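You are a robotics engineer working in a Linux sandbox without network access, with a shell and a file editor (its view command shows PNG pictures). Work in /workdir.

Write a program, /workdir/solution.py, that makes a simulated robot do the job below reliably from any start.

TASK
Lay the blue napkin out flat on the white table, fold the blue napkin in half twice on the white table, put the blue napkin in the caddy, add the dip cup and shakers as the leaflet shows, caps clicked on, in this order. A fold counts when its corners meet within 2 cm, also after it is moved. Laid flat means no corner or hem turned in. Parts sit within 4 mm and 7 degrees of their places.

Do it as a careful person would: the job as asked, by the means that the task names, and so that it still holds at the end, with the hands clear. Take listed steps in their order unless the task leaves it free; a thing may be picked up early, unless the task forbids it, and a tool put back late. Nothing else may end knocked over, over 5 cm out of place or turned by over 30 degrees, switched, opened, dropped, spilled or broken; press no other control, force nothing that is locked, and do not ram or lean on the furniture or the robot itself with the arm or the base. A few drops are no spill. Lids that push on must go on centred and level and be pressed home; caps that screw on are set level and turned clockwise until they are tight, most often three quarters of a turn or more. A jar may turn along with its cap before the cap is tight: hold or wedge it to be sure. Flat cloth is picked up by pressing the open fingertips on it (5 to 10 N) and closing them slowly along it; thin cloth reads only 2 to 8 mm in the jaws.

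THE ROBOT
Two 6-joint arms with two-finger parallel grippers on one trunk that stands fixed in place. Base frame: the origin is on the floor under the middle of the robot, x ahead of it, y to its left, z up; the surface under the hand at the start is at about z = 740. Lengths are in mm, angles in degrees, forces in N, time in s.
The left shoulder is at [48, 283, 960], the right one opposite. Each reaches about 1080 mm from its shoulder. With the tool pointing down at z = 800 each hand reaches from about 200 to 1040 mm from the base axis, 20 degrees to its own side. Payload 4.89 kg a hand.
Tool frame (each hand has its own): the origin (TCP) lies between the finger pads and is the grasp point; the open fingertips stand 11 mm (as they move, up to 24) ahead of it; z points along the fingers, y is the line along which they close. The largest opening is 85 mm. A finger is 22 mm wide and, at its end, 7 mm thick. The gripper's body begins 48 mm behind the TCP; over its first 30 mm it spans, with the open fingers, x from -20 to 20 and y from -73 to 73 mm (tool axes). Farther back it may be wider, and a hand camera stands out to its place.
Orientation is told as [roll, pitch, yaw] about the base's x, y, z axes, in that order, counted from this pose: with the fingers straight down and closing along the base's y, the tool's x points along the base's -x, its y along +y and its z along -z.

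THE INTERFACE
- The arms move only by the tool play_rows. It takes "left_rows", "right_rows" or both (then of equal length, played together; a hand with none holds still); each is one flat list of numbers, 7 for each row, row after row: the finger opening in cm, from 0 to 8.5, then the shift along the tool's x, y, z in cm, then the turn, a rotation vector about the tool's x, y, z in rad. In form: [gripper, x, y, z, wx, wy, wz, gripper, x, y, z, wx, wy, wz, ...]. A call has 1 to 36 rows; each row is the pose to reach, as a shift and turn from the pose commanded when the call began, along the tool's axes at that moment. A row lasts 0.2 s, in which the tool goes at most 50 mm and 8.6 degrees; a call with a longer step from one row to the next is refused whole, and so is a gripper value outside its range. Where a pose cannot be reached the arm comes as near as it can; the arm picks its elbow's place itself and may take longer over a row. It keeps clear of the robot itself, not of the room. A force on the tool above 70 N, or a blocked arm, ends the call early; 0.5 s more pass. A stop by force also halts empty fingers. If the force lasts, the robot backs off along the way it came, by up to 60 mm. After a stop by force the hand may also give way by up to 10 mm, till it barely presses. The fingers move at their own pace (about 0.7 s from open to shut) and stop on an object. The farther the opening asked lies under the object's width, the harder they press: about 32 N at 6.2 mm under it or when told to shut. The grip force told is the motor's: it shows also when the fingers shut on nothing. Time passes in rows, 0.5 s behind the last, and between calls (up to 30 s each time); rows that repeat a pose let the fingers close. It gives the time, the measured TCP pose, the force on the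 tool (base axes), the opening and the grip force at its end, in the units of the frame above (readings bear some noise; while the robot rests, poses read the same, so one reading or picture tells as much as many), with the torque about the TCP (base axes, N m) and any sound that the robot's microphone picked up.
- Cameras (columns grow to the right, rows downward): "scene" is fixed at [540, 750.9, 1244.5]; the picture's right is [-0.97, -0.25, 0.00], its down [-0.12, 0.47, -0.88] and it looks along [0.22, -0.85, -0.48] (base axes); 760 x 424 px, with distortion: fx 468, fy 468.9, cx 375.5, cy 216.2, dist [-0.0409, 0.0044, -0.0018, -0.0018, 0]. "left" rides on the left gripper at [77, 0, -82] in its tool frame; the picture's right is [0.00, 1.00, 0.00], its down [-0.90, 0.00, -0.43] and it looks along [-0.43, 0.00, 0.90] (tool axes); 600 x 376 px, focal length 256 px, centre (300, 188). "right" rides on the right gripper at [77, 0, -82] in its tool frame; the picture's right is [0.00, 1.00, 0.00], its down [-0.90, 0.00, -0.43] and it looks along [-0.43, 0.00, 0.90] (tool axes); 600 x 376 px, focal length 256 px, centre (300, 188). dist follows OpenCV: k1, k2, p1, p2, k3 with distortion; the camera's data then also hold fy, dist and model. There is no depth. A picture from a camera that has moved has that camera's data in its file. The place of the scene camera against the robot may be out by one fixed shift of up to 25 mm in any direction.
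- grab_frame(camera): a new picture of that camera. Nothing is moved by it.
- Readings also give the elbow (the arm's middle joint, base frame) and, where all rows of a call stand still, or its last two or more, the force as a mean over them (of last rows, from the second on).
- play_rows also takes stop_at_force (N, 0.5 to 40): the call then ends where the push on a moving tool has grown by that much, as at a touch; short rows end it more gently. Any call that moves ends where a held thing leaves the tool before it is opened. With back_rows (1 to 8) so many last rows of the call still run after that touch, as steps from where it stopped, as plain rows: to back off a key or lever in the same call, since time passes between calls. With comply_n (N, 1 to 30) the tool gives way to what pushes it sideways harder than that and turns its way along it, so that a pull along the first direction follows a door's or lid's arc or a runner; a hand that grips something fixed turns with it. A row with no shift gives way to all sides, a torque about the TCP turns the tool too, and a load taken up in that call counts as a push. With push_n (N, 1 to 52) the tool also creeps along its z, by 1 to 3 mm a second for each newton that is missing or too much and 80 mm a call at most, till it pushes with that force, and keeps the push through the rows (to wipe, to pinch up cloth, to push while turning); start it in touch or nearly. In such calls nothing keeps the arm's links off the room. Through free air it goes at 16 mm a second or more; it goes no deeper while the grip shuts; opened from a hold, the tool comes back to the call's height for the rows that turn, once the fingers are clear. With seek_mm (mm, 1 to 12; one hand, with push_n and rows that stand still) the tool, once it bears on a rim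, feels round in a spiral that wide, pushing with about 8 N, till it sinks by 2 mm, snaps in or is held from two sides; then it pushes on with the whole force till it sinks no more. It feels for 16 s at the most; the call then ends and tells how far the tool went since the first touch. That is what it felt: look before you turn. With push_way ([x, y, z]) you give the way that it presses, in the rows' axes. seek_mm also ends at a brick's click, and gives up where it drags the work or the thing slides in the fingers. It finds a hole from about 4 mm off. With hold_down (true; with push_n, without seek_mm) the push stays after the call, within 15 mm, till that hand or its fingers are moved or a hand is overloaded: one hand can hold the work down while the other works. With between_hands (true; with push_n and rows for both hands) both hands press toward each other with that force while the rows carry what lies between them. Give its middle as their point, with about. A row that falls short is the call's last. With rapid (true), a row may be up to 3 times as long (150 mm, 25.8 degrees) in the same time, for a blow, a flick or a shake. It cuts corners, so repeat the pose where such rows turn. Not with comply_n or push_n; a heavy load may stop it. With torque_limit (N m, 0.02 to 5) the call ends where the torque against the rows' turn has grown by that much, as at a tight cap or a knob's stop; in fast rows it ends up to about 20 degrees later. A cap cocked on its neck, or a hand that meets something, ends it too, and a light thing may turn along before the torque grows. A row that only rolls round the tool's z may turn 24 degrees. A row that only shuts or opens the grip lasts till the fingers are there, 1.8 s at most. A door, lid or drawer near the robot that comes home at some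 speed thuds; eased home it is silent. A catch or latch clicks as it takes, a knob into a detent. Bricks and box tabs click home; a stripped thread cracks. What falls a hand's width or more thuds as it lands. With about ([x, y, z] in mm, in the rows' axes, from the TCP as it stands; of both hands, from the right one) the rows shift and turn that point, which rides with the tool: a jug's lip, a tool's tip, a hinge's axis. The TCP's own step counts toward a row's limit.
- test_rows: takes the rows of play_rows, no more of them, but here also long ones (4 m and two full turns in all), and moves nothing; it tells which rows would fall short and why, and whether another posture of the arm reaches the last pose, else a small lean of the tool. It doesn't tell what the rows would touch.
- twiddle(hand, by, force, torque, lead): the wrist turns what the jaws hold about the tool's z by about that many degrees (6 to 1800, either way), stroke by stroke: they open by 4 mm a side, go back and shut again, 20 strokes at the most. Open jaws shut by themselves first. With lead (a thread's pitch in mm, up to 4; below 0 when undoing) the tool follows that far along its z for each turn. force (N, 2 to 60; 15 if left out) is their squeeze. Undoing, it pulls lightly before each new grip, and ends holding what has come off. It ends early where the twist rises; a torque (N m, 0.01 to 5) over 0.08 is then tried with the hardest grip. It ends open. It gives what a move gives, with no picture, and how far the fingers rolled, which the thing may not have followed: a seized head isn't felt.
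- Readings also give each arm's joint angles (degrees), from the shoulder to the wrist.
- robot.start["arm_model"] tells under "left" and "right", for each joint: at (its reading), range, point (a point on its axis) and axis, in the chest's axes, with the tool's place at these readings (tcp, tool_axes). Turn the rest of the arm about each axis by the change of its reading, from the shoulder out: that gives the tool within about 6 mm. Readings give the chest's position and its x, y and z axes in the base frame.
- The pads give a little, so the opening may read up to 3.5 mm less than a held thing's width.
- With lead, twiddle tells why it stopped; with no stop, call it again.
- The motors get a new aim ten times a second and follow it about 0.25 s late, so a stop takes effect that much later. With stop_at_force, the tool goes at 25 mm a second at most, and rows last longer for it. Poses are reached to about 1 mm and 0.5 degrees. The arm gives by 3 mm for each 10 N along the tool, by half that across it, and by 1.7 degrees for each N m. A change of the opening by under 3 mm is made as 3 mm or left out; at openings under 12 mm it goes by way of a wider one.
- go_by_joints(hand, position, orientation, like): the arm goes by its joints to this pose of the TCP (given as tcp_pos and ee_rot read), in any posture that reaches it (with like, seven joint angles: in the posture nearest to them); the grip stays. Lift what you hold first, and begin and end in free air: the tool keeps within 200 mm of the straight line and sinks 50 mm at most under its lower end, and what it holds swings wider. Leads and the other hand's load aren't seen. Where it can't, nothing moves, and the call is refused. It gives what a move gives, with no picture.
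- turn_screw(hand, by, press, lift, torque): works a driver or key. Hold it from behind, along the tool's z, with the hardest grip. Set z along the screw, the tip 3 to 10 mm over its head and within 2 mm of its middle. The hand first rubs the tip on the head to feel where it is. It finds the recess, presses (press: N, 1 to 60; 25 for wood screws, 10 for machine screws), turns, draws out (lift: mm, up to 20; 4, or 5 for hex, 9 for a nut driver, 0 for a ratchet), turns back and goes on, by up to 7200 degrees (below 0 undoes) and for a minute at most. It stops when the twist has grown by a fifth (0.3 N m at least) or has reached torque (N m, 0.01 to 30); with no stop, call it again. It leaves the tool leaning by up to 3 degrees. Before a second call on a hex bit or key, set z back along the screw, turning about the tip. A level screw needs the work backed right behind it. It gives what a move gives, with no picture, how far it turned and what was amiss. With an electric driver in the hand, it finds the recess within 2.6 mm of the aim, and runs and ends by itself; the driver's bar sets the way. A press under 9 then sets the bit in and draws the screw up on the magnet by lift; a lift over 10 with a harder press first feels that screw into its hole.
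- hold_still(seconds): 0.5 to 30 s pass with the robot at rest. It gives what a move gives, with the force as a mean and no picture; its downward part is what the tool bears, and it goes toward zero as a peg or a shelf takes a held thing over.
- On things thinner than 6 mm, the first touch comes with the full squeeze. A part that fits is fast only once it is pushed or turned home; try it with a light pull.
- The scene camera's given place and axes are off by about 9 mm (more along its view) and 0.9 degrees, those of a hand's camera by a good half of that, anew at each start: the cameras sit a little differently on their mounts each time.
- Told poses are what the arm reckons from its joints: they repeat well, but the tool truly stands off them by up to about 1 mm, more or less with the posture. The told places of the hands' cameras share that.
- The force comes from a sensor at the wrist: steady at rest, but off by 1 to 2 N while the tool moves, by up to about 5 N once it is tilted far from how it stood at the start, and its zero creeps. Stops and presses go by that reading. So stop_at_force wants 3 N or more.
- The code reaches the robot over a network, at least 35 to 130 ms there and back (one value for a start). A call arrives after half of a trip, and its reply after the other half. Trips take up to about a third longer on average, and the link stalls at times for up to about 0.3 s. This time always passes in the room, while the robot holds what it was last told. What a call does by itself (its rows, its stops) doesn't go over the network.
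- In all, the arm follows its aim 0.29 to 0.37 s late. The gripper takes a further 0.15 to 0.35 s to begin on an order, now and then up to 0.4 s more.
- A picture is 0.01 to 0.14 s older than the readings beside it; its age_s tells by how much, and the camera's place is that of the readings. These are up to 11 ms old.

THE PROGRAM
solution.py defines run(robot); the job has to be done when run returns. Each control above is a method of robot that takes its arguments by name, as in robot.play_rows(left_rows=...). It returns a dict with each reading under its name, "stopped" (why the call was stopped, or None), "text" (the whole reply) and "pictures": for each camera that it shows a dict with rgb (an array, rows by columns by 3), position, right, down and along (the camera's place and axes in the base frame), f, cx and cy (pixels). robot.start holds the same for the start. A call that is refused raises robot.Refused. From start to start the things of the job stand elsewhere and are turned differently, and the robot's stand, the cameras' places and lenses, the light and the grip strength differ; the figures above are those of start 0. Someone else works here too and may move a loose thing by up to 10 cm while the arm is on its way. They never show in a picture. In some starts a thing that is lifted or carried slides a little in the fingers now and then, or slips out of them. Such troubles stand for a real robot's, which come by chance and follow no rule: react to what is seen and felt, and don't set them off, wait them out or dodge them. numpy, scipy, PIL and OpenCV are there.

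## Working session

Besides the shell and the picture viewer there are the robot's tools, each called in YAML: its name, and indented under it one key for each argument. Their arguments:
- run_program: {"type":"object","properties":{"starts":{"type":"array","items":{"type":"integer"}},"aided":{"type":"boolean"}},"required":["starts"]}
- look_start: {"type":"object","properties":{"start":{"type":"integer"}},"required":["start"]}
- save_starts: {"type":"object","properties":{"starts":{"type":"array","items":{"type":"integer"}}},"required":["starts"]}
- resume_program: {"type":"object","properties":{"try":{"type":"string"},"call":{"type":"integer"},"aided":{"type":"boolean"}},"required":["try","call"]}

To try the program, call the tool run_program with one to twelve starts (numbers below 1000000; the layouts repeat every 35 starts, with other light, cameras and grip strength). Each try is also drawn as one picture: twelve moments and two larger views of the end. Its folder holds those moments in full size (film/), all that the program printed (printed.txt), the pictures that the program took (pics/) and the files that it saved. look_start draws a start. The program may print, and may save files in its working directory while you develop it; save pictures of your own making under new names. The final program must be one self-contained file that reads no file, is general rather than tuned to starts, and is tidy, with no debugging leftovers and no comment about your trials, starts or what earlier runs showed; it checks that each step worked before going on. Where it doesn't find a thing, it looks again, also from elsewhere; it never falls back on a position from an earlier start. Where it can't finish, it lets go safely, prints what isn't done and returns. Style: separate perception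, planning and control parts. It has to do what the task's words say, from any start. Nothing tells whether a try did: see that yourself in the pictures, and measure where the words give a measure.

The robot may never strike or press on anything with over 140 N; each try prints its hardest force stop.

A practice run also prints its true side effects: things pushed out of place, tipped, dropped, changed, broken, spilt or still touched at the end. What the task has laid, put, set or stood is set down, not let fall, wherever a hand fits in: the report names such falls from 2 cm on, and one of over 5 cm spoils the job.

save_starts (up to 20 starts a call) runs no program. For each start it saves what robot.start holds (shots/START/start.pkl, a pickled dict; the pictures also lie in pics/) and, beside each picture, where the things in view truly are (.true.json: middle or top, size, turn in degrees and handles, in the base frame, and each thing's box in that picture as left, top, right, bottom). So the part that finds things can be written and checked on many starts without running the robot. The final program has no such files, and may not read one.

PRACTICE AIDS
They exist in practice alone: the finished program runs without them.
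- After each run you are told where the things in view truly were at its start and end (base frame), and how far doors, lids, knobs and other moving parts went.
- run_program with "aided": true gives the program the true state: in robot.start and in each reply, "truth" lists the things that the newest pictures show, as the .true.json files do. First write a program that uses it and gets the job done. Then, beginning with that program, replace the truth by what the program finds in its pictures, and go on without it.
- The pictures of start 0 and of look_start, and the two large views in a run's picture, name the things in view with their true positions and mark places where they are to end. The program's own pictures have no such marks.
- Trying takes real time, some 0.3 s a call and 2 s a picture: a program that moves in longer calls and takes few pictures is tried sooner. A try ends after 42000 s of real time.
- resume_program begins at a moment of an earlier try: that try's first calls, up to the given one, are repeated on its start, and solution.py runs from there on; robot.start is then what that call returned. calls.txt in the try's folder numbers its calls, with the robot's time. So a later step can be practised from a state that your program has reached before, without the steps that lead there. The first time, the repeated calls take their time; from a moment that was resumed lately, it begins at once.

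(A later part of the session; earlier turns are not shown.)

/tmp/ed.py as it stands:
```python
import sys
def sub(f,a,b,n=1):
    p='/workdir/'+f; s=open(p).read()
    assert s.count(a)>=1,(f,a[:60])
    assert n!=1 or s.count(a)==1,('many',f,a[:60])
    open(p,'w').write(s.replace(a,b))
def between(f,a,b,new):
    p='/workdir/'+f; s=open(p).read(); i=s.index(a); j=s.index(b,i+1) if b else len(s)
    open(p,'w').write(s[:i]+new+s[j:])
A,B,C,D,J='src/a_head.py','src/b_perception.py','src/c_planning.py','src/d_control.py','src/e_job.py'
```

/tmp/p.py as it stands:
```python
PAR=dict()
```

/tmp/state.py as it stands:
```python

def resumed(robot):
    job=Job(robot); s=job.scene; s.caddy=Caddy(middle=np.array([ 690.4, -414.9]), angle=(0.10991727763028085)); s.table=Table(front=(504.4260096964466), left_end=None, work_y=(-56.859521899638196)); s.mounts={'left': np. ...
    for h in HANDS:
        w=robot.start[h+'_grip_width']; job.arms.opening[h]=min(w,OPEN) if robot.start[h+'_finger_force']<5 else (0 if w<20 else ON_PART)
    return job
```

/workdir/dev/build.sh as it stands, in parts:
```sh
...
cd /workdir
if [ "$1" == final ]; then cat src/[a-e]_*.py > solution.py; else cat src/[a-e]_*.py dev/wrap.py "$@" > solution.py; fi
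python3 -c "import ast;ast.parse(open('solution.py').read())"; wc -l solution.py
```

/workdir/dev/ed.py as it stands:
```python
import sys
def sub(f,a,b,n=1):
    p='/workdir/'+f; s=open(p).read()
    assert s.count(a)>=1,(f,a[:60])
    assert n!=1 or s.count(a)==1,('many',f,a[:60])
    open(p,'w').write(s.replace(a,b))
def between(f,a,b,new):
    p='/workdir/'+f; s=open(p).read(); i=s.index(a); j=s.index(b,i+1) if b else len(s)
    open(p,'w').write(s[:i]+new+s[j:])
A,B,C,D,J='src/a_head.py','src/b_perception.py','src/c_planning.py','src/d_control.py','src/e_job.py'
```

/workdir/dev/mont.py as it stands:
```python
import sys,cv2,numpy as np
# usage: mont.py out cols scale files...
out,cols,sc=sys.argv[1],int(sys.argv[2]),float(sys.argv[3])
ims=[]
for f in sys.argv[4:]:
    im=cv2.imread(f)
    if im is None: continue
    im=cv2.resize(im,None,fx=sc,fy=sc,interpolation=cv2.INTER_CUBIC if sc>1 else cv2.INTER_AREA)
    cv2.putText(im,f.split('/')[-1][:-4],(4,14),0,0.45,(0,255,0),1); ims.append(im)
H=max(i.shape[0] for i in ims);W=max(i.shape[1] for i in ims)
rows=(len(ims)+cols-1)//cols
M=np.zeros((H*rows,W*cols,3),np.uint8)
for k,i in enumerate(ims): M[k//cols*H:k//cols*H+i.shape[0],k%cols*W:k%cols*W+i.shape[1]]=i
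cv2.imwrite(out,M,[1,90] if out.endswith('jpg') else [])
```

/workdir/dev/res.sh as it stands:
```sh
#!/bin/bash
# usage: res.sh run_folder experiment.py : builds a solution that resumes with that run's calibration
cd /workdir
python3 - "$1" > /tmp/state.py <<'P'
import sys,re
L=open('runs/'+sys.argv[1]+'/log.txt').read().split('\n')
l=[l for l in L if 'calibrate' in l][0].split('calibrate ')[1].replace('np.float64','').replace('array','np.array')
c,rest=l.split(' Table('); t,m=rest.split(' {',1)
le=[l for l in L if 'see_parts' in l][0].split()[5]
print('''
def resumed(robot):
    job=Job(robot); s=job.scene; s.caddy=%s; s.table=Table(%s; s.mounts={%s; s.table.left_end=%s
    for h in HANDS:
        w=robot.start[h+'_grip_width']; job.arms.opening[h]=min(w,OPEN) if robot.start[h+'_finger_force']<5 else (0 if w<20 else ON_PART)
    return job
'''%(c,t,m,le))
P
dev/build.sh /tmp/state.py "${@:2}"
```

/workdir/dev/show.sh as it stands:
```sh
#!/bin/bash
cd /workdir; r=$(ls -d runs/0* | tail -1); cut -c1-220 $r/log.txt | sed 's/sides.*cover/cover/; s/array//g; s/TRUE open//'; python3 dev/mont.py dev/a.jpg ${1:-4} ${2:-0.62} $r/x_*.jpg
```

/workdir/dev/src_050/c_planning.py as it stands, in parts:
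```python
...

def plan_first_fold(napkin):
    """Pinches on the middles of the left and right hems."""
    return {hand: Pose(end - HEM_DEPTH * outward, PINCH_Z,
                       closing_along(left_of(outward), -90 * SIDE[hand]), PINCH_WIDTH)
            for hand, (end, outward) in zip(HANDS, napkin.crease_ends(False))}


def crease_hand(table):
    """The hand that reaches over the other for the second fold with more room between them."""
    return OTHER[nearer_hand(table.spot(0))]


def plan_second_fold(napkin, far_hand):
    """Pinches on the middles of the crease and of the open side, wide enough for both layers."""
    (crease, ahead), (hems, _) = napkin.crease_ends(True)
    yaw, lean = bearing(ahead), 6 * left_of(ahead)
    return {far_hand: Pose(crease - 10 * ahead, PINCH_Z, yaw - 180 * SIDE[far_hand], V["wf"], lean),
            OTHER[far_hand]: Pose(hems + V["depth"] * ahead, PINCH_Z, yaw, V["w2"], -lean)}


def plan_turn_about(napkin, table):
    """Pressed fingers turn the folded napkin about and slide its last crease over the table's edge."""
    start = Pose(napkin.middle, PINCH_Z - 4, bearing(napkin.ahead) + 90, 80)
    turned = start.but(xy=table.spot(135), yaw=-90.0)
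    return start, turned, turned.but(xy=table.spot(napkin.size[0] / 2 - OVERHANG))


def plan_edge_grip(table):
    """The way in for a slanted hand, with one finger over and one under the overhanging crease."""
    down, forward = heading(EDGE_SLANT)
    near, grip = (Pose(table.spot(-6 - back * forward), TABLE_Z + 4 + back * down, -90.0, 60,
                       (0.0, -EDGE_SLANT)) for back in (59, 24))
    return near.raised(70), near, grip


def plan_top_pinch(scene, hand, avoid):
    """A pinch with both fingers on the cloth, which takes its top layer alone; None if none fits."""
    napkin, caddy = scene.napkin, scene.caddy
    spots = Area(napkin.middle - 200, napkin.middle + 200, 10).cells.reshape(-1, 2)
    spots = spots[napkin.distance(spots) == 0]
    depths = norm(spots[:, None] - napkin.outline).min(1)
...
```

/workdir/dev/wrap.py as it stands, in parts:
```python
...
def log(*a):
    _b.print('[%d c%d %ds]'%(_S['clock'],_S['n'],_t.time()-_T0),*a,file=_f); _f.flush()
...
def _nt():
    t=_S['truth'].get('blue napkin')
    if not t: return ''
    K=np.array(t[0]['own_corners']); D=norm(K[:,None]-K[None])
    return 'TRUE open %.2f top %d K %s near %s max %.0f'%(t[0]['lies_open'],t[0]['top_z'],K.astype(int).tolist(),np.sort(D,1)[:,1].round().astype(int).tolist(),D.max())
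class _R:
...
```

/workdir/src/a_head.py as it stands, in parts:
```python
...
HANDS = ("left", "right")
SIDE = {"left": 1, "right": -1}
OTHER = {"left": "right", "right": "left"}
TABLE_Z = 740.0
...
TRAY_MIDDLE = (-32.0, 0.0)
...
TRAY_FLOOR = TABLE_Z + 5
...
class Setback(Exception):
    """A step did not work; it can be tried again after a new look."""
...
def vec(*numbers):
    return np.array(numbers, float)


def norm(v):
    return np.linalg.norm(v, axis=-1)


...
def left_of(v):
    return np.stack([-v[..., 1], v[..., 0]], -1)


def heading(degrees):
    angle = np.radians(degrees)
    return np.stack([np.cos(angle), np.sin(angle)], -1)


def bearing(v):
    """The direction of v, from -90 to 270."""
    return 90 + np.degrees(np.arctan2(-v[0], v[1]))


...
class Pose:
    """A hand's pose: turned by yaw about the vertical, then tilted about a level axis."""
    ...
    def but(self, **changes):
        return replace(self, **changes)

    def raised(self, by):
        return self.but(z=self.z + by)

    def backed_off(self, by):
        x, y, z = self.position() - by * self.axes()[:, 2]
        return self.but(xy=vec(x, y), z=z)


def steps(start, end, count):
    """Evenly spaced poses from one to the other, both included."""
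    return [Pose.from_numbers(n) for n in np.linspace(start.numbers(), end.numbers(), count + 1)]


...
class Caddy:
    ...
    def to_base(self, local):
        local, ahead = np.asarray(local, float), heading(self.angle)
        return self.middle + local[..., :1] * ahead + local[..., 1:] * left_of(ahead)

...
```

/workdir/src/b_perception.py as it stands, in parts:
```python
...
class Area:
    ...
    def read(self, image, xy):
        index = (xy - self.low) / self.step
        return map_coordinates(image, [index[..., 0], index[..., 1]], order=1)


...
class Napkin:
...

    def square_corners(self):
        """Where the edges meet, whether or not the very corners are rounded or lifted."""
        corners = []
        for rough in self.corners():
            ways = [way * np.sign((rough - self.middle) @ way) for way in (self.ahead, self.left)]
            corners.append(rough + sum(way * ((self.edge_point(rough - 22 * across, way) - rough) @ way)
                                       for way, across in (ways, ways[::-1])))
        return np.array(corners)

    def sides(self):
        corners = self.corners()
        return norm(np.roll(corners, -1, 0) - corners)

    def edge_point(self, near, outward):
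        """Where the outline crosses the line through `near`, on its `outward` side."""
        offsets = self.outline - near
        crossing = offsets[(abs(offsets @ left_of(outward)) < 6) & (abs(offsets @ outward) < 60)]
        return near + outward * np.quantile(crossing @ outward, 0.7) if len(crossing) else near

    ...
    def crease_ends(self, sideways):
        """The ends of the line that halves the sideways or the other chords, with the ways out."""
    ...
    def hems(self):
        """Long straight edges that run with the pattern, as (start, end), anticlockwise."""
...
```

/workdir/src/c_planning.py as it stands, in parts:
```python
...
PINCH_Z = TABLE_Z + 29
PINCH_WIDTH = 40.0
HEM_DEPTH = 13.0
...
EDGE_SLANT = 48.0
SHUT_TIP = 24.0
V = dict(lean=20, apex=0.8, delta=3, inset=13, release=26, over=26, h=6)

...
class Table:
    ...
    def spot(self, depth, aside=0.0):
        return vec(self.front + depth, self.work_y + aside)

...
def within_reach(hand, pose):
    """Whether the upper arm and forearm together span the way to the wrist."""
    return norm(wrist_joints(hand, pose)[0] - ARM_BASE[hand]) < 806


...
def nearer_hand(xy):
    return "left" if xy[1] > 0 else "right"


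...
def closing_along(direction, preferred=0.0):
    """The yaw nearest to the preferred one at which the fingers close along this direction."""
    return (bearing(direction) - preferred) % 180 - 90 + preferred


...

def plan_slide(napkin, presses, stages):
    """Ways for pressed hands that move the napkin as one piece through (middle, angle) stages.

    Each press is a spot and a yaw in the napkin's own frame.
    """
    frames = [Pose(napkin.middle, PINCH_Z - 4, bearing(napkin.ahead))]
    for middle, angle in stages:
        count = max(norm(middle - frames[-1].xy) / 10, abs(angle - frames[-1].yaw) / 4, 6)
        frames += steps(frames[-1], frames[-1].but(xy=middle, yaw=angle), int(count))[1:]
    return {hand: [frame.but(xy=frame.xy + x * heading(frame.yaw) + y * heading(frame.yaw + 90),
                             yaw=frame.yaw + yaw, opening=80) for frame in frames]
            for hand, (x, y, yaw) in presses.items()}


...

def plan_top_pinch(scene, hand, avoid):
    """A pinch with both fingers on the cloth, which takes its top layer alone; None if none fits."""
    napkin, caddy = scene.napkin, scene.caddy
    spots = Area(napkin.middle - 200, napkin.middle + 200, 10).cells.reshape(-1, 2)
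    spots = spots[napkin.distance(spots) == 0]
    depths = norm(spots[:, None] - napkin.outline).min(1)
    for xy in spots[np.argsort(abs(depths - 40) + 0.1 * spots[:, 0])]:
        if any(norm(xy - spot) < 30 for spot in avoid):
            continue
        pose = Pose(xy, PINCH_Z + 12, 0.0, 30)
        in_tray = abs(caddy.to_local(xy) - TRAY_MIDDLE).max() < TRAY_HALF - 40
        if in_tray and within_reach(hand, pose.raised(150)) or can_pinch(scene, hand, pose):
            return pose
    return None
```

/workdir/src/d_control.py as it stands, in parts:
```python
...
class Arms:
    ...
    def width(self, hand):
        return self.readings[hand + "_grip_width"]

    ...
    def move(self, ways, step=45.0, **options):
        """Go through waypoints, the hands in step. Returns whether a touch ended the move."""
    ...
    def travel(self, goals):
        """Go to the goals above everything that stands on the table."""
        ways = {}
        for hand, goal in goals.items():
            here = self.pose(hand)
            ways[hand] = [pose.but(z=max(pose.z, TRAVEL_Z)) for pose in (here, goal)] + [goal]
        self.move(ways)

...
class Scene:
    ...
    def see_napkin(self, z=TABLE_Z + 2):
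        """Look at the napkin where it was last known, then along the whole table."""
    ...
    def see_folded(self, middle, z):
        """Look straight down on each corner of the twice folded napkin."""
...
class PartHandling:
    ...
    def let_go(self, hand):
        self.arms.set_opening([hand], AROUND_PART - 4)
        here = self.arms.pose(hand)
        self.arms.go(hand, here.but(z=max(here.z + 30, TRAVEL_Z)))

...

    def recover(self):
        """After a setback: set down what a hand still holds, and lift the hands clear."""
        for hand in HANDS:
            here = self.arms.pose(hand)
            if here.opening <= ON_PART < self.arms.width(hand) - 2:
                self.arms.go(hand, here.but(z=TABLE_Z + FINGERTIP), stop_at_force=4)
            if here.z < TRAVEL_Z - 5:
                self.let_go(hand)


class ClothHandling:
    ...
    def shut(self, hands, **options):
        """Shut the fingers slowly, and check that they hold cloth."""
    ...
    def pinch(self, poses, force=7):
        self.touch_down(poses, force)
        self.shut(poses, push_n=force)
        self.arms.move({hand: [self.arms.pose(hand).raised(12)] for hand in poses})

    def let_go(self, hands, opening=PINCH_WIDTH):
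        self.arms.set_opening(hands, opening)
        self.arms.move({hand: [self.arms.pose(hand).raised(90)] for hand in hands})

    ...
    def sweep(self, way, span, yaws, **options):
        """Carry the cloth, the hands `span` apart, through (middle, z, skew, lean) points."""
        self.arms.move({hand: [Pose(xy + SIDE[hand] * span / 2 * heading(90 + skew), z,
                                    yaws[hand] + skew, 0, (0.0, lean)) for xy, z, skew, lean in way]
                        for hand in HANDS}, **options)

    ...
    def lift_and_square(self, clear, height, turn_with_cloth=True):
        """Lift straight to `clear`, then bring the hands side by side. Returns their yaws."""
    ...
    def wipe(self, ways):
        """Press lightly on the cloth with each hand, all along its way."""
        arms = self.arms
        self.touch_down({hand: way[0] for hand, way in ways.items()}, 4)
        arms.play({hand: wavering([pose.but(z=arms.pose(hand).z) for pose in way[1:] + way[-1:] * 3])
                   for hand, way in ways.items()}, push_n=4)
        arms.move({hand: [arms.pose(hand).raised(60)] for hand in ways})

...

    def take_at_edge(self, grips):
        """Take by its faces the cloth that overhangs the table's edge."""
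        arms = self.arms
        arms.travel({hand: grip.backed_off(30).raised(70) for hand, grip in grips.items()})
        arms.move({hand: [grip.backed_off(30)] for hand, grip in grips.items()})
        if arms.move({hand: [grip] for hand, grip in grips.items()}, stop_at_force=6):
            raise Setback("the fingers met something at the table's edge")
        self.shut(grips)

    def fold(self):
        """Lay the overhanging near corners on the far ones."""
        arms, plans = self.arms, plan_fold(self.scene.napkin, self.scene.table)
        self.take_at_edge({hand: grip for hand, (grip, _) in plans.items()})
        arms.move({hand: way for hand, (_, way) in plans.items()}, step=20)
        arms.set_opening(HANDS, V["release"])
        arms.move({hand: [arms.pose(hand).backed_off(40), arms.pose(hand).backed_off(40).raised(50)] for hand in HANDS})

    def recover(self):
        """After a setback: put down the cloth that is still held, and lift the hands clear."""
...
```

```bash
cd /workdir; cp -r src dev/src_051; python3 - <<'E'
exec(open('/workdir/dev/ed.py').read())
sub(C,'V = dict(lean=20, apex=0.8, delta=3, inset=13, release=26, over=26, h=6)','V = dict(w2=70, wf=41, depth=9, force=9, over=26, inset=18, skew=10, way=0)')
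between(B,'    def square_corners(self):','    def sides(self):','')
between(C,'def plan_slide(','def plan_top_pinch','''def plan_first_fold(napkin):
    """Pinches on the middles of the left and right hems."""
    return {hand: Pose(end - HEM_DEPTH * outward, PINCH_Z,
                       closing_along(left_of(outward), -90 * SIDE[hand]), PINCH_WIDTH)
            for hand, (end, outward) in zip(HANDS, napkin.crease_ends(False))}


def crease_hand(table):
    """The hand that reaches over the other for the second fold with more room between them."""
    return OTHER[nearer_hand(table.spot(0))]


def plan_second_fold(napkin, far_hand):
    """Pinches on the middles of the crease and of the open side, wide enough for both layers."""
    (crease, ahead), (hems, _) = napkin.crease_ends(True)
    yaw, lean = bearing(ahead), 6 * left_of(ahead)
    return {far_hand: Pose(crease - 10 * ahead, PINCH_Z, yaw - 180 * SIDE[far_hand], V["wf"], lean),
            OTHER[far_hand]: Pose(hems + V["depth"] * ahead, PINCH_Z, yaw, V["w2"], -lean)}


def plan_turn_about(napkin, table):
    """Pressed fingers turn the folded napkin about and slide its last crease over the table's edge."""
    start = Pose(napkin.middle, PINCH_Z - 4, bearing(napkin.ahead) + 90, 80)
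    turned = start.but(xy=table.spot(135), yaw=-90.0)
    return steps(start, turned, 26) + steps(turned, turned.but(xy=table.spot(napkin.size[0] / 2 - V["over"])), 7)


def plan_edge_grips(napkin, table):
    """Slanted hands at the ends of the overhanging crease, one finger over it and one under."""
    grips = {}
    for hand, side in SIDE.items():
        end = napkin.edge_point(vec(table.front + 15, napkin.middle[1] + side * napkin.size[1] / 2), vec(0, side))
        tip = Pose(vec(table.front - 5, end[1] - V["inset"] * side), TABLE_Z + 4, -90 * side, 60,
                   (-6 * side, -EDGE_SLANT))
        grips[hand] = tip.backed_off(SHUT_TIP)
    return grips


def plan_stowing(caddy, grips):
    """Ways that lift the napkin by its crease and draw it over the caddy's near wall into the tray.

    The left hand leans as far as it must to reach the tray.
    """
    held = {hand: grip.backed_off(-PAD_MIDDLE) for hand, grip in grips.items()}
    middle, span = (held["left"].xy + held["right"].xy) / 2, norm(held["left"].xy - held["right"].xy)
    stations = [(middle + (ahead, 0), z, 0, slant) for ahead, z, slant in
                ((15, 810, -EDGE_SLANT), (50, 890, -15), (40, 940, 0))]
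    stations += [(caddy.to_base((x, 6)), z, caddy.angle, 0) for x, z in
                 ((-189, 940), (-199, 850), (-149, 805), (-69, 790), (1, 776), (36, 766))]
    ways = {hand: [] for hand in HANDS}
    for (xy, z, angle, slant), (hand, side) in itertools.product(stations, SIDE.items()):
        pads = Pose(xy + side * span / 2 * heading(90 + angle), z, angle - 90 * side, 0)
        for lean in range(6, 60, 2):
            pose = pads.but(tilt=(-lean * side, slant - (lean - 6) / 3)).backed_off(PAD_MIDDLE)
            if within_reach(hand, pose):
                break
        ways[hand].append(pose)
    return ways


''')
sub(C,'SHUT_TIP = 24.0','SHUT_TIP = 24.0\nPAD_MIDDLE = 13.0')
sub(C,'PINCH_WIDTH = 40.0','PINCH_WIDTH = 41.0')
between(D,'    def take_at_edge(self','    def recover(self):\n        """After a setback: put down the cloth','''    def fold(self, depth, skew=0):
        """Lift the napkin by a crease's ends, so that it hangs doubled, and draw it on to the table."""
        yaws = self.lift_and_square(945, 945)
        way = [(-44, 945, 0), (-54, 850, 0), (-4, 810, 0), (76, 795, 0), (depth - 40, 780, 0.8), (depth, 772, 1)]
        self.sweep([(self.scene.table.spot(x), z, share * skew, 0) for x, z, share in way],
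                   norm(self.span()) + 1, yaws, step=35)
        self.let_go(HANDS, 32)

    def fold_first(self):
        self.pinch(plan_first_fold(self.scene.napkin))
        self.fold(235, V["skew"] * SIDE[crease_hand(self.scene.table)])

    def fold_second(self):
        self.pinch(plan_second_fold(self.scene.napkin, crease_hand(self.scene.table)), V["force"])
        self.fold(200)

    def take_at_edge(self, grips):
        """Take by its faces the cloth that overhangs the table's edge."""
        arms = self.arms
        arms.travel({hand: grip.backed_off(30).raised(70) for hand, grip in grips.items()})
        arms.move({hand: [grip.backed_off(30)] for hand, grip in grips.items()})
        if arms.move({hand: [grip] for hand, grip in grips.items()}, stop_at_force=6):
            raise Setback("the fingers met something at the table's edge")
        self.shut(grips)

    def lay_in_tray(self):
        grips = plan_edge_grips(self.scene.napkin, self.scene.table)
        self.take_at_edge(grips)
        self.arms.move(plan_stowing(self.scene.caddy, grips), step=30)
        self.let_go(HANDS, 26)

''')
sub('dev/wrap.py',"'fold',","'fold','lay_in_tray',")
E
cat > dev/j10.py <<'E'
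def _K(): return np.array(_S['truth']['blue napkin'][0]['own_corners']).astype(int)
def shot(job,name,c):
    p=job.arms.robot.grab_frame(camera=c)['pictures'][c]['rgb'][:,:,::-1]
    cv2.imwrite('x_%s.jpg'%name,cv2.resize(p,(600,376)))
    log(name,[job.arms.width(h) for h in HANDS],_K().tolist())
def top(name):
    f=sorted(x for x in _os.listdir('.') if x.startswith('nap_'))[-1]; cv2.imwrite('x_%s.jpg'%name,cv2.resize(cv2.copyMakeBorder(cv2.imread(f),0,0,107,107,0),(600,376)))
def custom(robot):
    job=resumed(robot); s=job.scene; c=job.cloth; arms=job.arms; V.update(PAR)
    if PAR.get('F2'):
        s.see_napkin(744); c.fold_second(); s.see_folded(s.table.spot(140),746); top('a')
        c.wipe({'right':plan_turn_about(s.napkin,s.table)})
    s.see_napkin(746); top('b')
    grips=plan_edge_grips(s.napkin,s.table); c.take_at_edge(grips); shot(job,'c','left')
    W=plan_stowing(s.caddy,grips); log([np.array(p.tilt).round().tolist() for p in W['left']])
    for k,(i,j,cam) in enumerate(((0,3,'scene'),(3,6,'scene'),(6,9,'left'))):
        arms.move({h:w[i:j] for h,w in W.items()},step=30); shot(job,'d%d'%k,cam)
    shot(job,'e','right'); c.let_go(HANDS,26)
    s.see_folded(s.caddy.to_base(TRAY_MIDDLE),TRAY_FLOOR+6); top('f')
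E
echo "PAR=dict(F2=1)" > /tmp/p.py; dev/res.sh 038_start108 /tmp/p.py dev/j10.py
```

```text
1853 solution.py
```

resume_program:
  try: "038_start108"
  call: 148
  aided: true

```text
start 108: the program ran to its end; ended at 433 s after 58 calls; force stops 0; side effects: none; picture: runs/052_start108/film.png
truly, at the start (base frame, mm): blue napkin middle [796.0, 136.0, 757.0], its own corners [[706.0, 178.0, 741.0], [705.0, 79.0, 752.0], [851.0, 62.0, 741.0], [832.0, 231.0, 741.0]], 25% lying open; white table top [820.0, -105.0, 740.0], turned 0.0 degrees; caddy top [657.0, -415.0, 745.0], turned -90.0 degrees; salt shaker middle [846.0, 278.0, 775.0], turned 5.0 degrees; pepper shaker middle [553.0, 413.0, 775.0], turned 178.0 degrees; dip cup middle [670.0, 398.0, 762.0], turned -56.0 degrees; shaker cap middle [578.0, 220.0, 748.0], turned -108.0 degrees; shaker cap middle [607.0, 93.0, 748.0], turned 56.0 degrees
truly, at the end (base frame, mm): blue napkin middle [671.0, -403.0, 748.0], its own corners [[615.0, -325.0, 750.0], [604.0, -322.0, 750.0], [603.0, -314.0, 757.0], [613.0, -313.0, 754.0]], 25% lying open; white table top [820.0, -105.0, 740.0], turned 0.0 degrees; caddy top [657.0, -415.0, 745.0], turned -90.0 degrees; salt shaker middle [846.0, 278.0, 775.0], turned 5.0 degrees; pepper shaker middle [553.0, 413.0, 775.0], turned 178.0 degrees; dip cup middle [670.0, 398.0, 762.0], turned -56.0 degrees; shaker cap middle [578.0, 269.0, 748.0], turned -108.0 degrees; shaker cap middle [673.0, 269.0, 748.0], turned 56.0 degrees; caddy middle [689.0, -415.0, 754.0], turned -90.0 degrees; caddy leaflet middle [964.0, -237.0, 873.0], turned -84.0 degrees
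```

```bash
cd /workdir; dev/show.sh 4 0.72
```

```text
[310 c4 426s] napkin [658.2 -67. ] size [168.3 340.1] ang 10 cover 0.480  0.50 top 755 K [[554, 91, 741], [554, 81, 741], [605, -243, 741], [608, -242, 741]] near [10, 10, 3, 3] m
[332 c9 491s] shut ('left', 4.0) ('right', 5.6)
[333 c10 498s] pinch ('left', ([721.7, -57.2]), -171, 4.0) ('right', ([585. , -78.4]), 9, 2.9)
[345 c14 550s] fold
[358 c23 559s] napkin [639.5 -64.6] size [175.4 173.2] ang 5 cover 0.248  0.27 top 755 K [[554, -142, 741], [572, -145, 741], [582, -159, 741], [584, -157, 747]] near [18, 17, 7, 
[378 c30 627s] wipe ('right', ([639.5, -64.6]), ([566.1, -56.9]), 95)
[384 c34 632s] napkin [569.4 -55.6] size [176. 174.] ang 0 cover 0.253  0.27 top 756 K [[659, 13, 741], [642, 15, 741], [631, 33, 741], [630, 31, 747]] near [17, 17, 6, 6] max 35
[405 c39 692s] shut ('left', 12.1) ('right', 4.9)
[405 c40 693s] c [12.1, 4.9] [[658, 13, 741], [642, 15, 741], [630, 34, 741], [629, 31, 747]]
[405 c40 693s] [[-6.0, -48.0], [-6.0, -15.0], [-6.0, 0.0], [-6.0, 0.0], [-6.0, 0.0], [-6.0, 0.0], [-10.0, -1.0], [-22.0, -5.0], [-28.0, -7.0]]
[408 c42 710s] d0 [12.4, 4.0] [[548, 17, 772], [548, 13, 794], [547, 38, 797], [550, 37, 802]]
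[412 c44 735s] d1 [12.4, 4.0] [[499, -335, 740], [528, -330, 746], [492, -311, 683], [496, -311, 689]]
[414 c46 751s] d2 [12.4, 4.3] [[615, -325, 750], [604, -322, 750], [603, -314, 757], [613, -313, 754]]
[414 c47 752s] e [12.4, 4.3] [[615, -325, 750], [604, -322, 750], [603, -314, 757], [613, -313, 754]]
[433 c58 775s] napkin [ 672.9 -402.2] size [166.1 171.4] ang -4 cover 0.239  0.25 top 766 K [[615, -325, 750], [604, -322, 750], [603, -314, 757], [613, -313, 754]] near [11, 11, 
[433 c58 776s] END  0.25 top 766 K [[615, -325, 750], [604, -322, 750], [603, -314, 757], [613, -313, 754]] near [11, 11, 10, 10] max 18
```

View /workdir/dev/a.jpg

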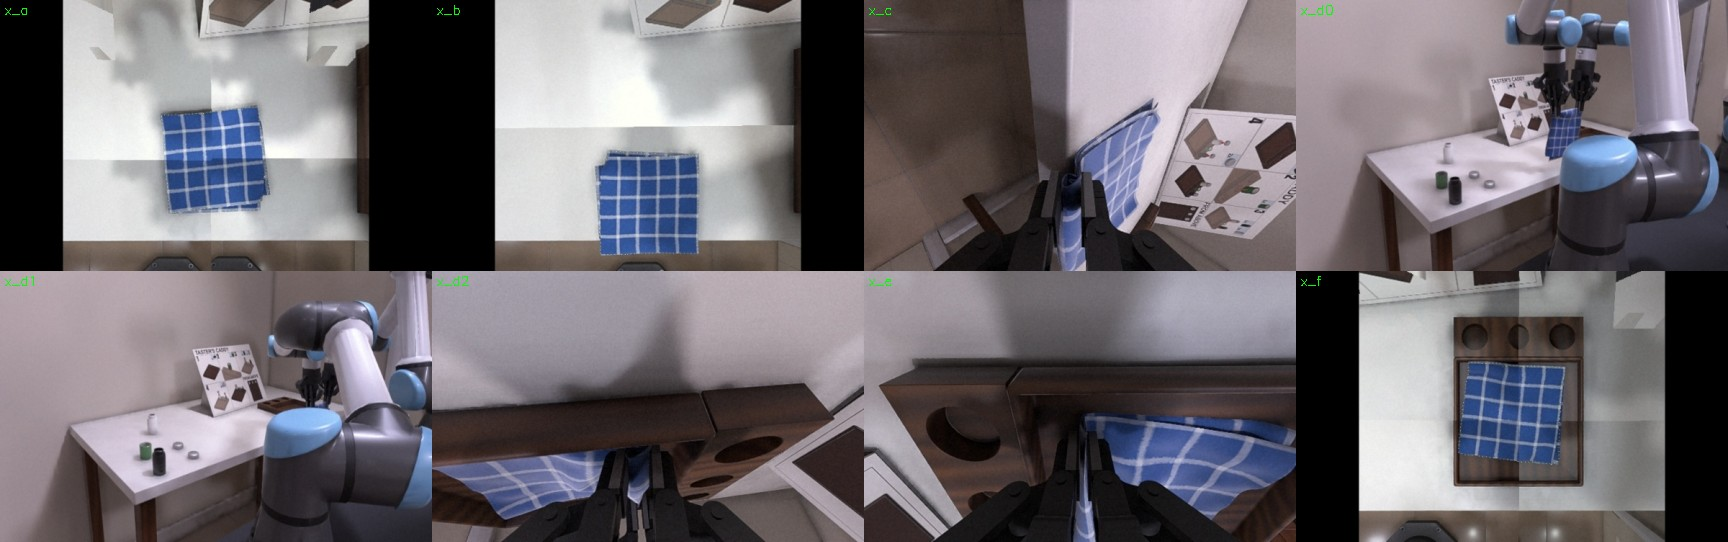

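```bash
cd /workdir; F='s/sides.*cover/cover/; s/array//g; s/TRUE open//; s/ near .*//'; grep -E "c(7[45][0-9]|81[0-5]|111[0-9]|1120) " runs/050_start130/log.txt | cut -c1-200 | sed "$F";  grep -E "c(5[12][0-9]) " runs/050_start133/log.txt | cut -c1-200 | sed "$F"; sed -n '811,816p' runs/050_start130/calls.txt; python3 dev/mont.py dev/a.jpg 4 0.8 runs/050_start130/nap_{741,752,1109,1120}.jpg runs/050_start133/nap_{518,529}.jpg runs/050_start130/nap_{846,1021}.jpg
```

```text
[1734 c741 4345s] napkin [680.6 -64.3] size [332.1 335.4] ang -1 cover 0.962  0.97 top 753 K [[849, 100, 745], [845, -226, 741], [517, -221, 748], [525, 105, 7
[1738 c742 4348s]    marks far [3 1 3 4 8 8]
[1753 c746 4375s] shut ('left', 1.6)
[1754 c747 4377s] pinch ('left', ([ 525.5, -212.3]), -37, 1.6)
[1768 c752 4423s] napkin [657.1  18.6] size [189.5 442. ] ang -20 cover 0.444  0.46 top 774 K [[568, -188, 746], [737, -50, 746], [669, 232, 771], [724, 18, 74
[1782 c756 4480s] shut ('right', 2.4)
[1783 c757 4484s] pinch ('right', ([724.5, -39.2]), 55, 1.9)
[1788 c759 4506s] pull_taut 287
[1902 c810 4655s]    marks far [8 0 1 2 4 4]
[1914 c815 4678s]    note: play_rows stopped in row 2 (right hand): the held thing left the tool; the commanded pose is now the measured one
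[1914 c815 4678s] >> trying again: stopped in row 2 (right hand): the held thing left the tool; the commanded pose is now the measured one
[2614 c1110 5718s]    marks far [  9  14  17 -14 -17 -15]
[2629 c1114 5748s] shut ('left', 1.6)
[2630 c1115 5751s] pinch ('left', ([ 528.9, -148.8]), -40, 1.6)
[2643 c1120 5793s] napkin [663.   49.8] size [189.6 417.7] ang -1 cover 0.479  0.48 top 779 K [[624, -62, 757], [658, 234, 776], [667, -2, 751], [733, -138, 74
[1204 c513 3118s] wipe ('right', ([ 624.6, -170.4]), ([ 624.5, -172.4]), -2) ('left', ([711.6,  82.6]), ([711.7,  84.6]), -2)
[1212 c518 3127s] napkin [664.7 -44.8] size [331.2 336.2] ang -2 cover 0.940  0.94 top 755 K [[827, -215, 745], [502, -201, 755], [516, 122, 744], [838, 106, 7
[1217 c519 3130s]    marks far [ 2  4  9 12  6  6]
[1233 c523 3167s] shut ('left', 2.5)
[1234 c524 3171s] pinch ('left', ([ 508.7, -193.9]), -30, 2.5)
[1247 c529 3224s] napkin [689.8   4.3] size [151.4 407.7] ang -9 cover 0.336  0.35 top 783 K [[737, -90, 741], [658, 184, 775], [601, -73, 742], [720, -209, 74
811 1905.8 s play_rows
812 1907.0 s play_rows
813 1908.7 s play_rows
814 1913.4 s play_rows
815 1914.6 s play_rows
816 1916.4 s play_rows
```

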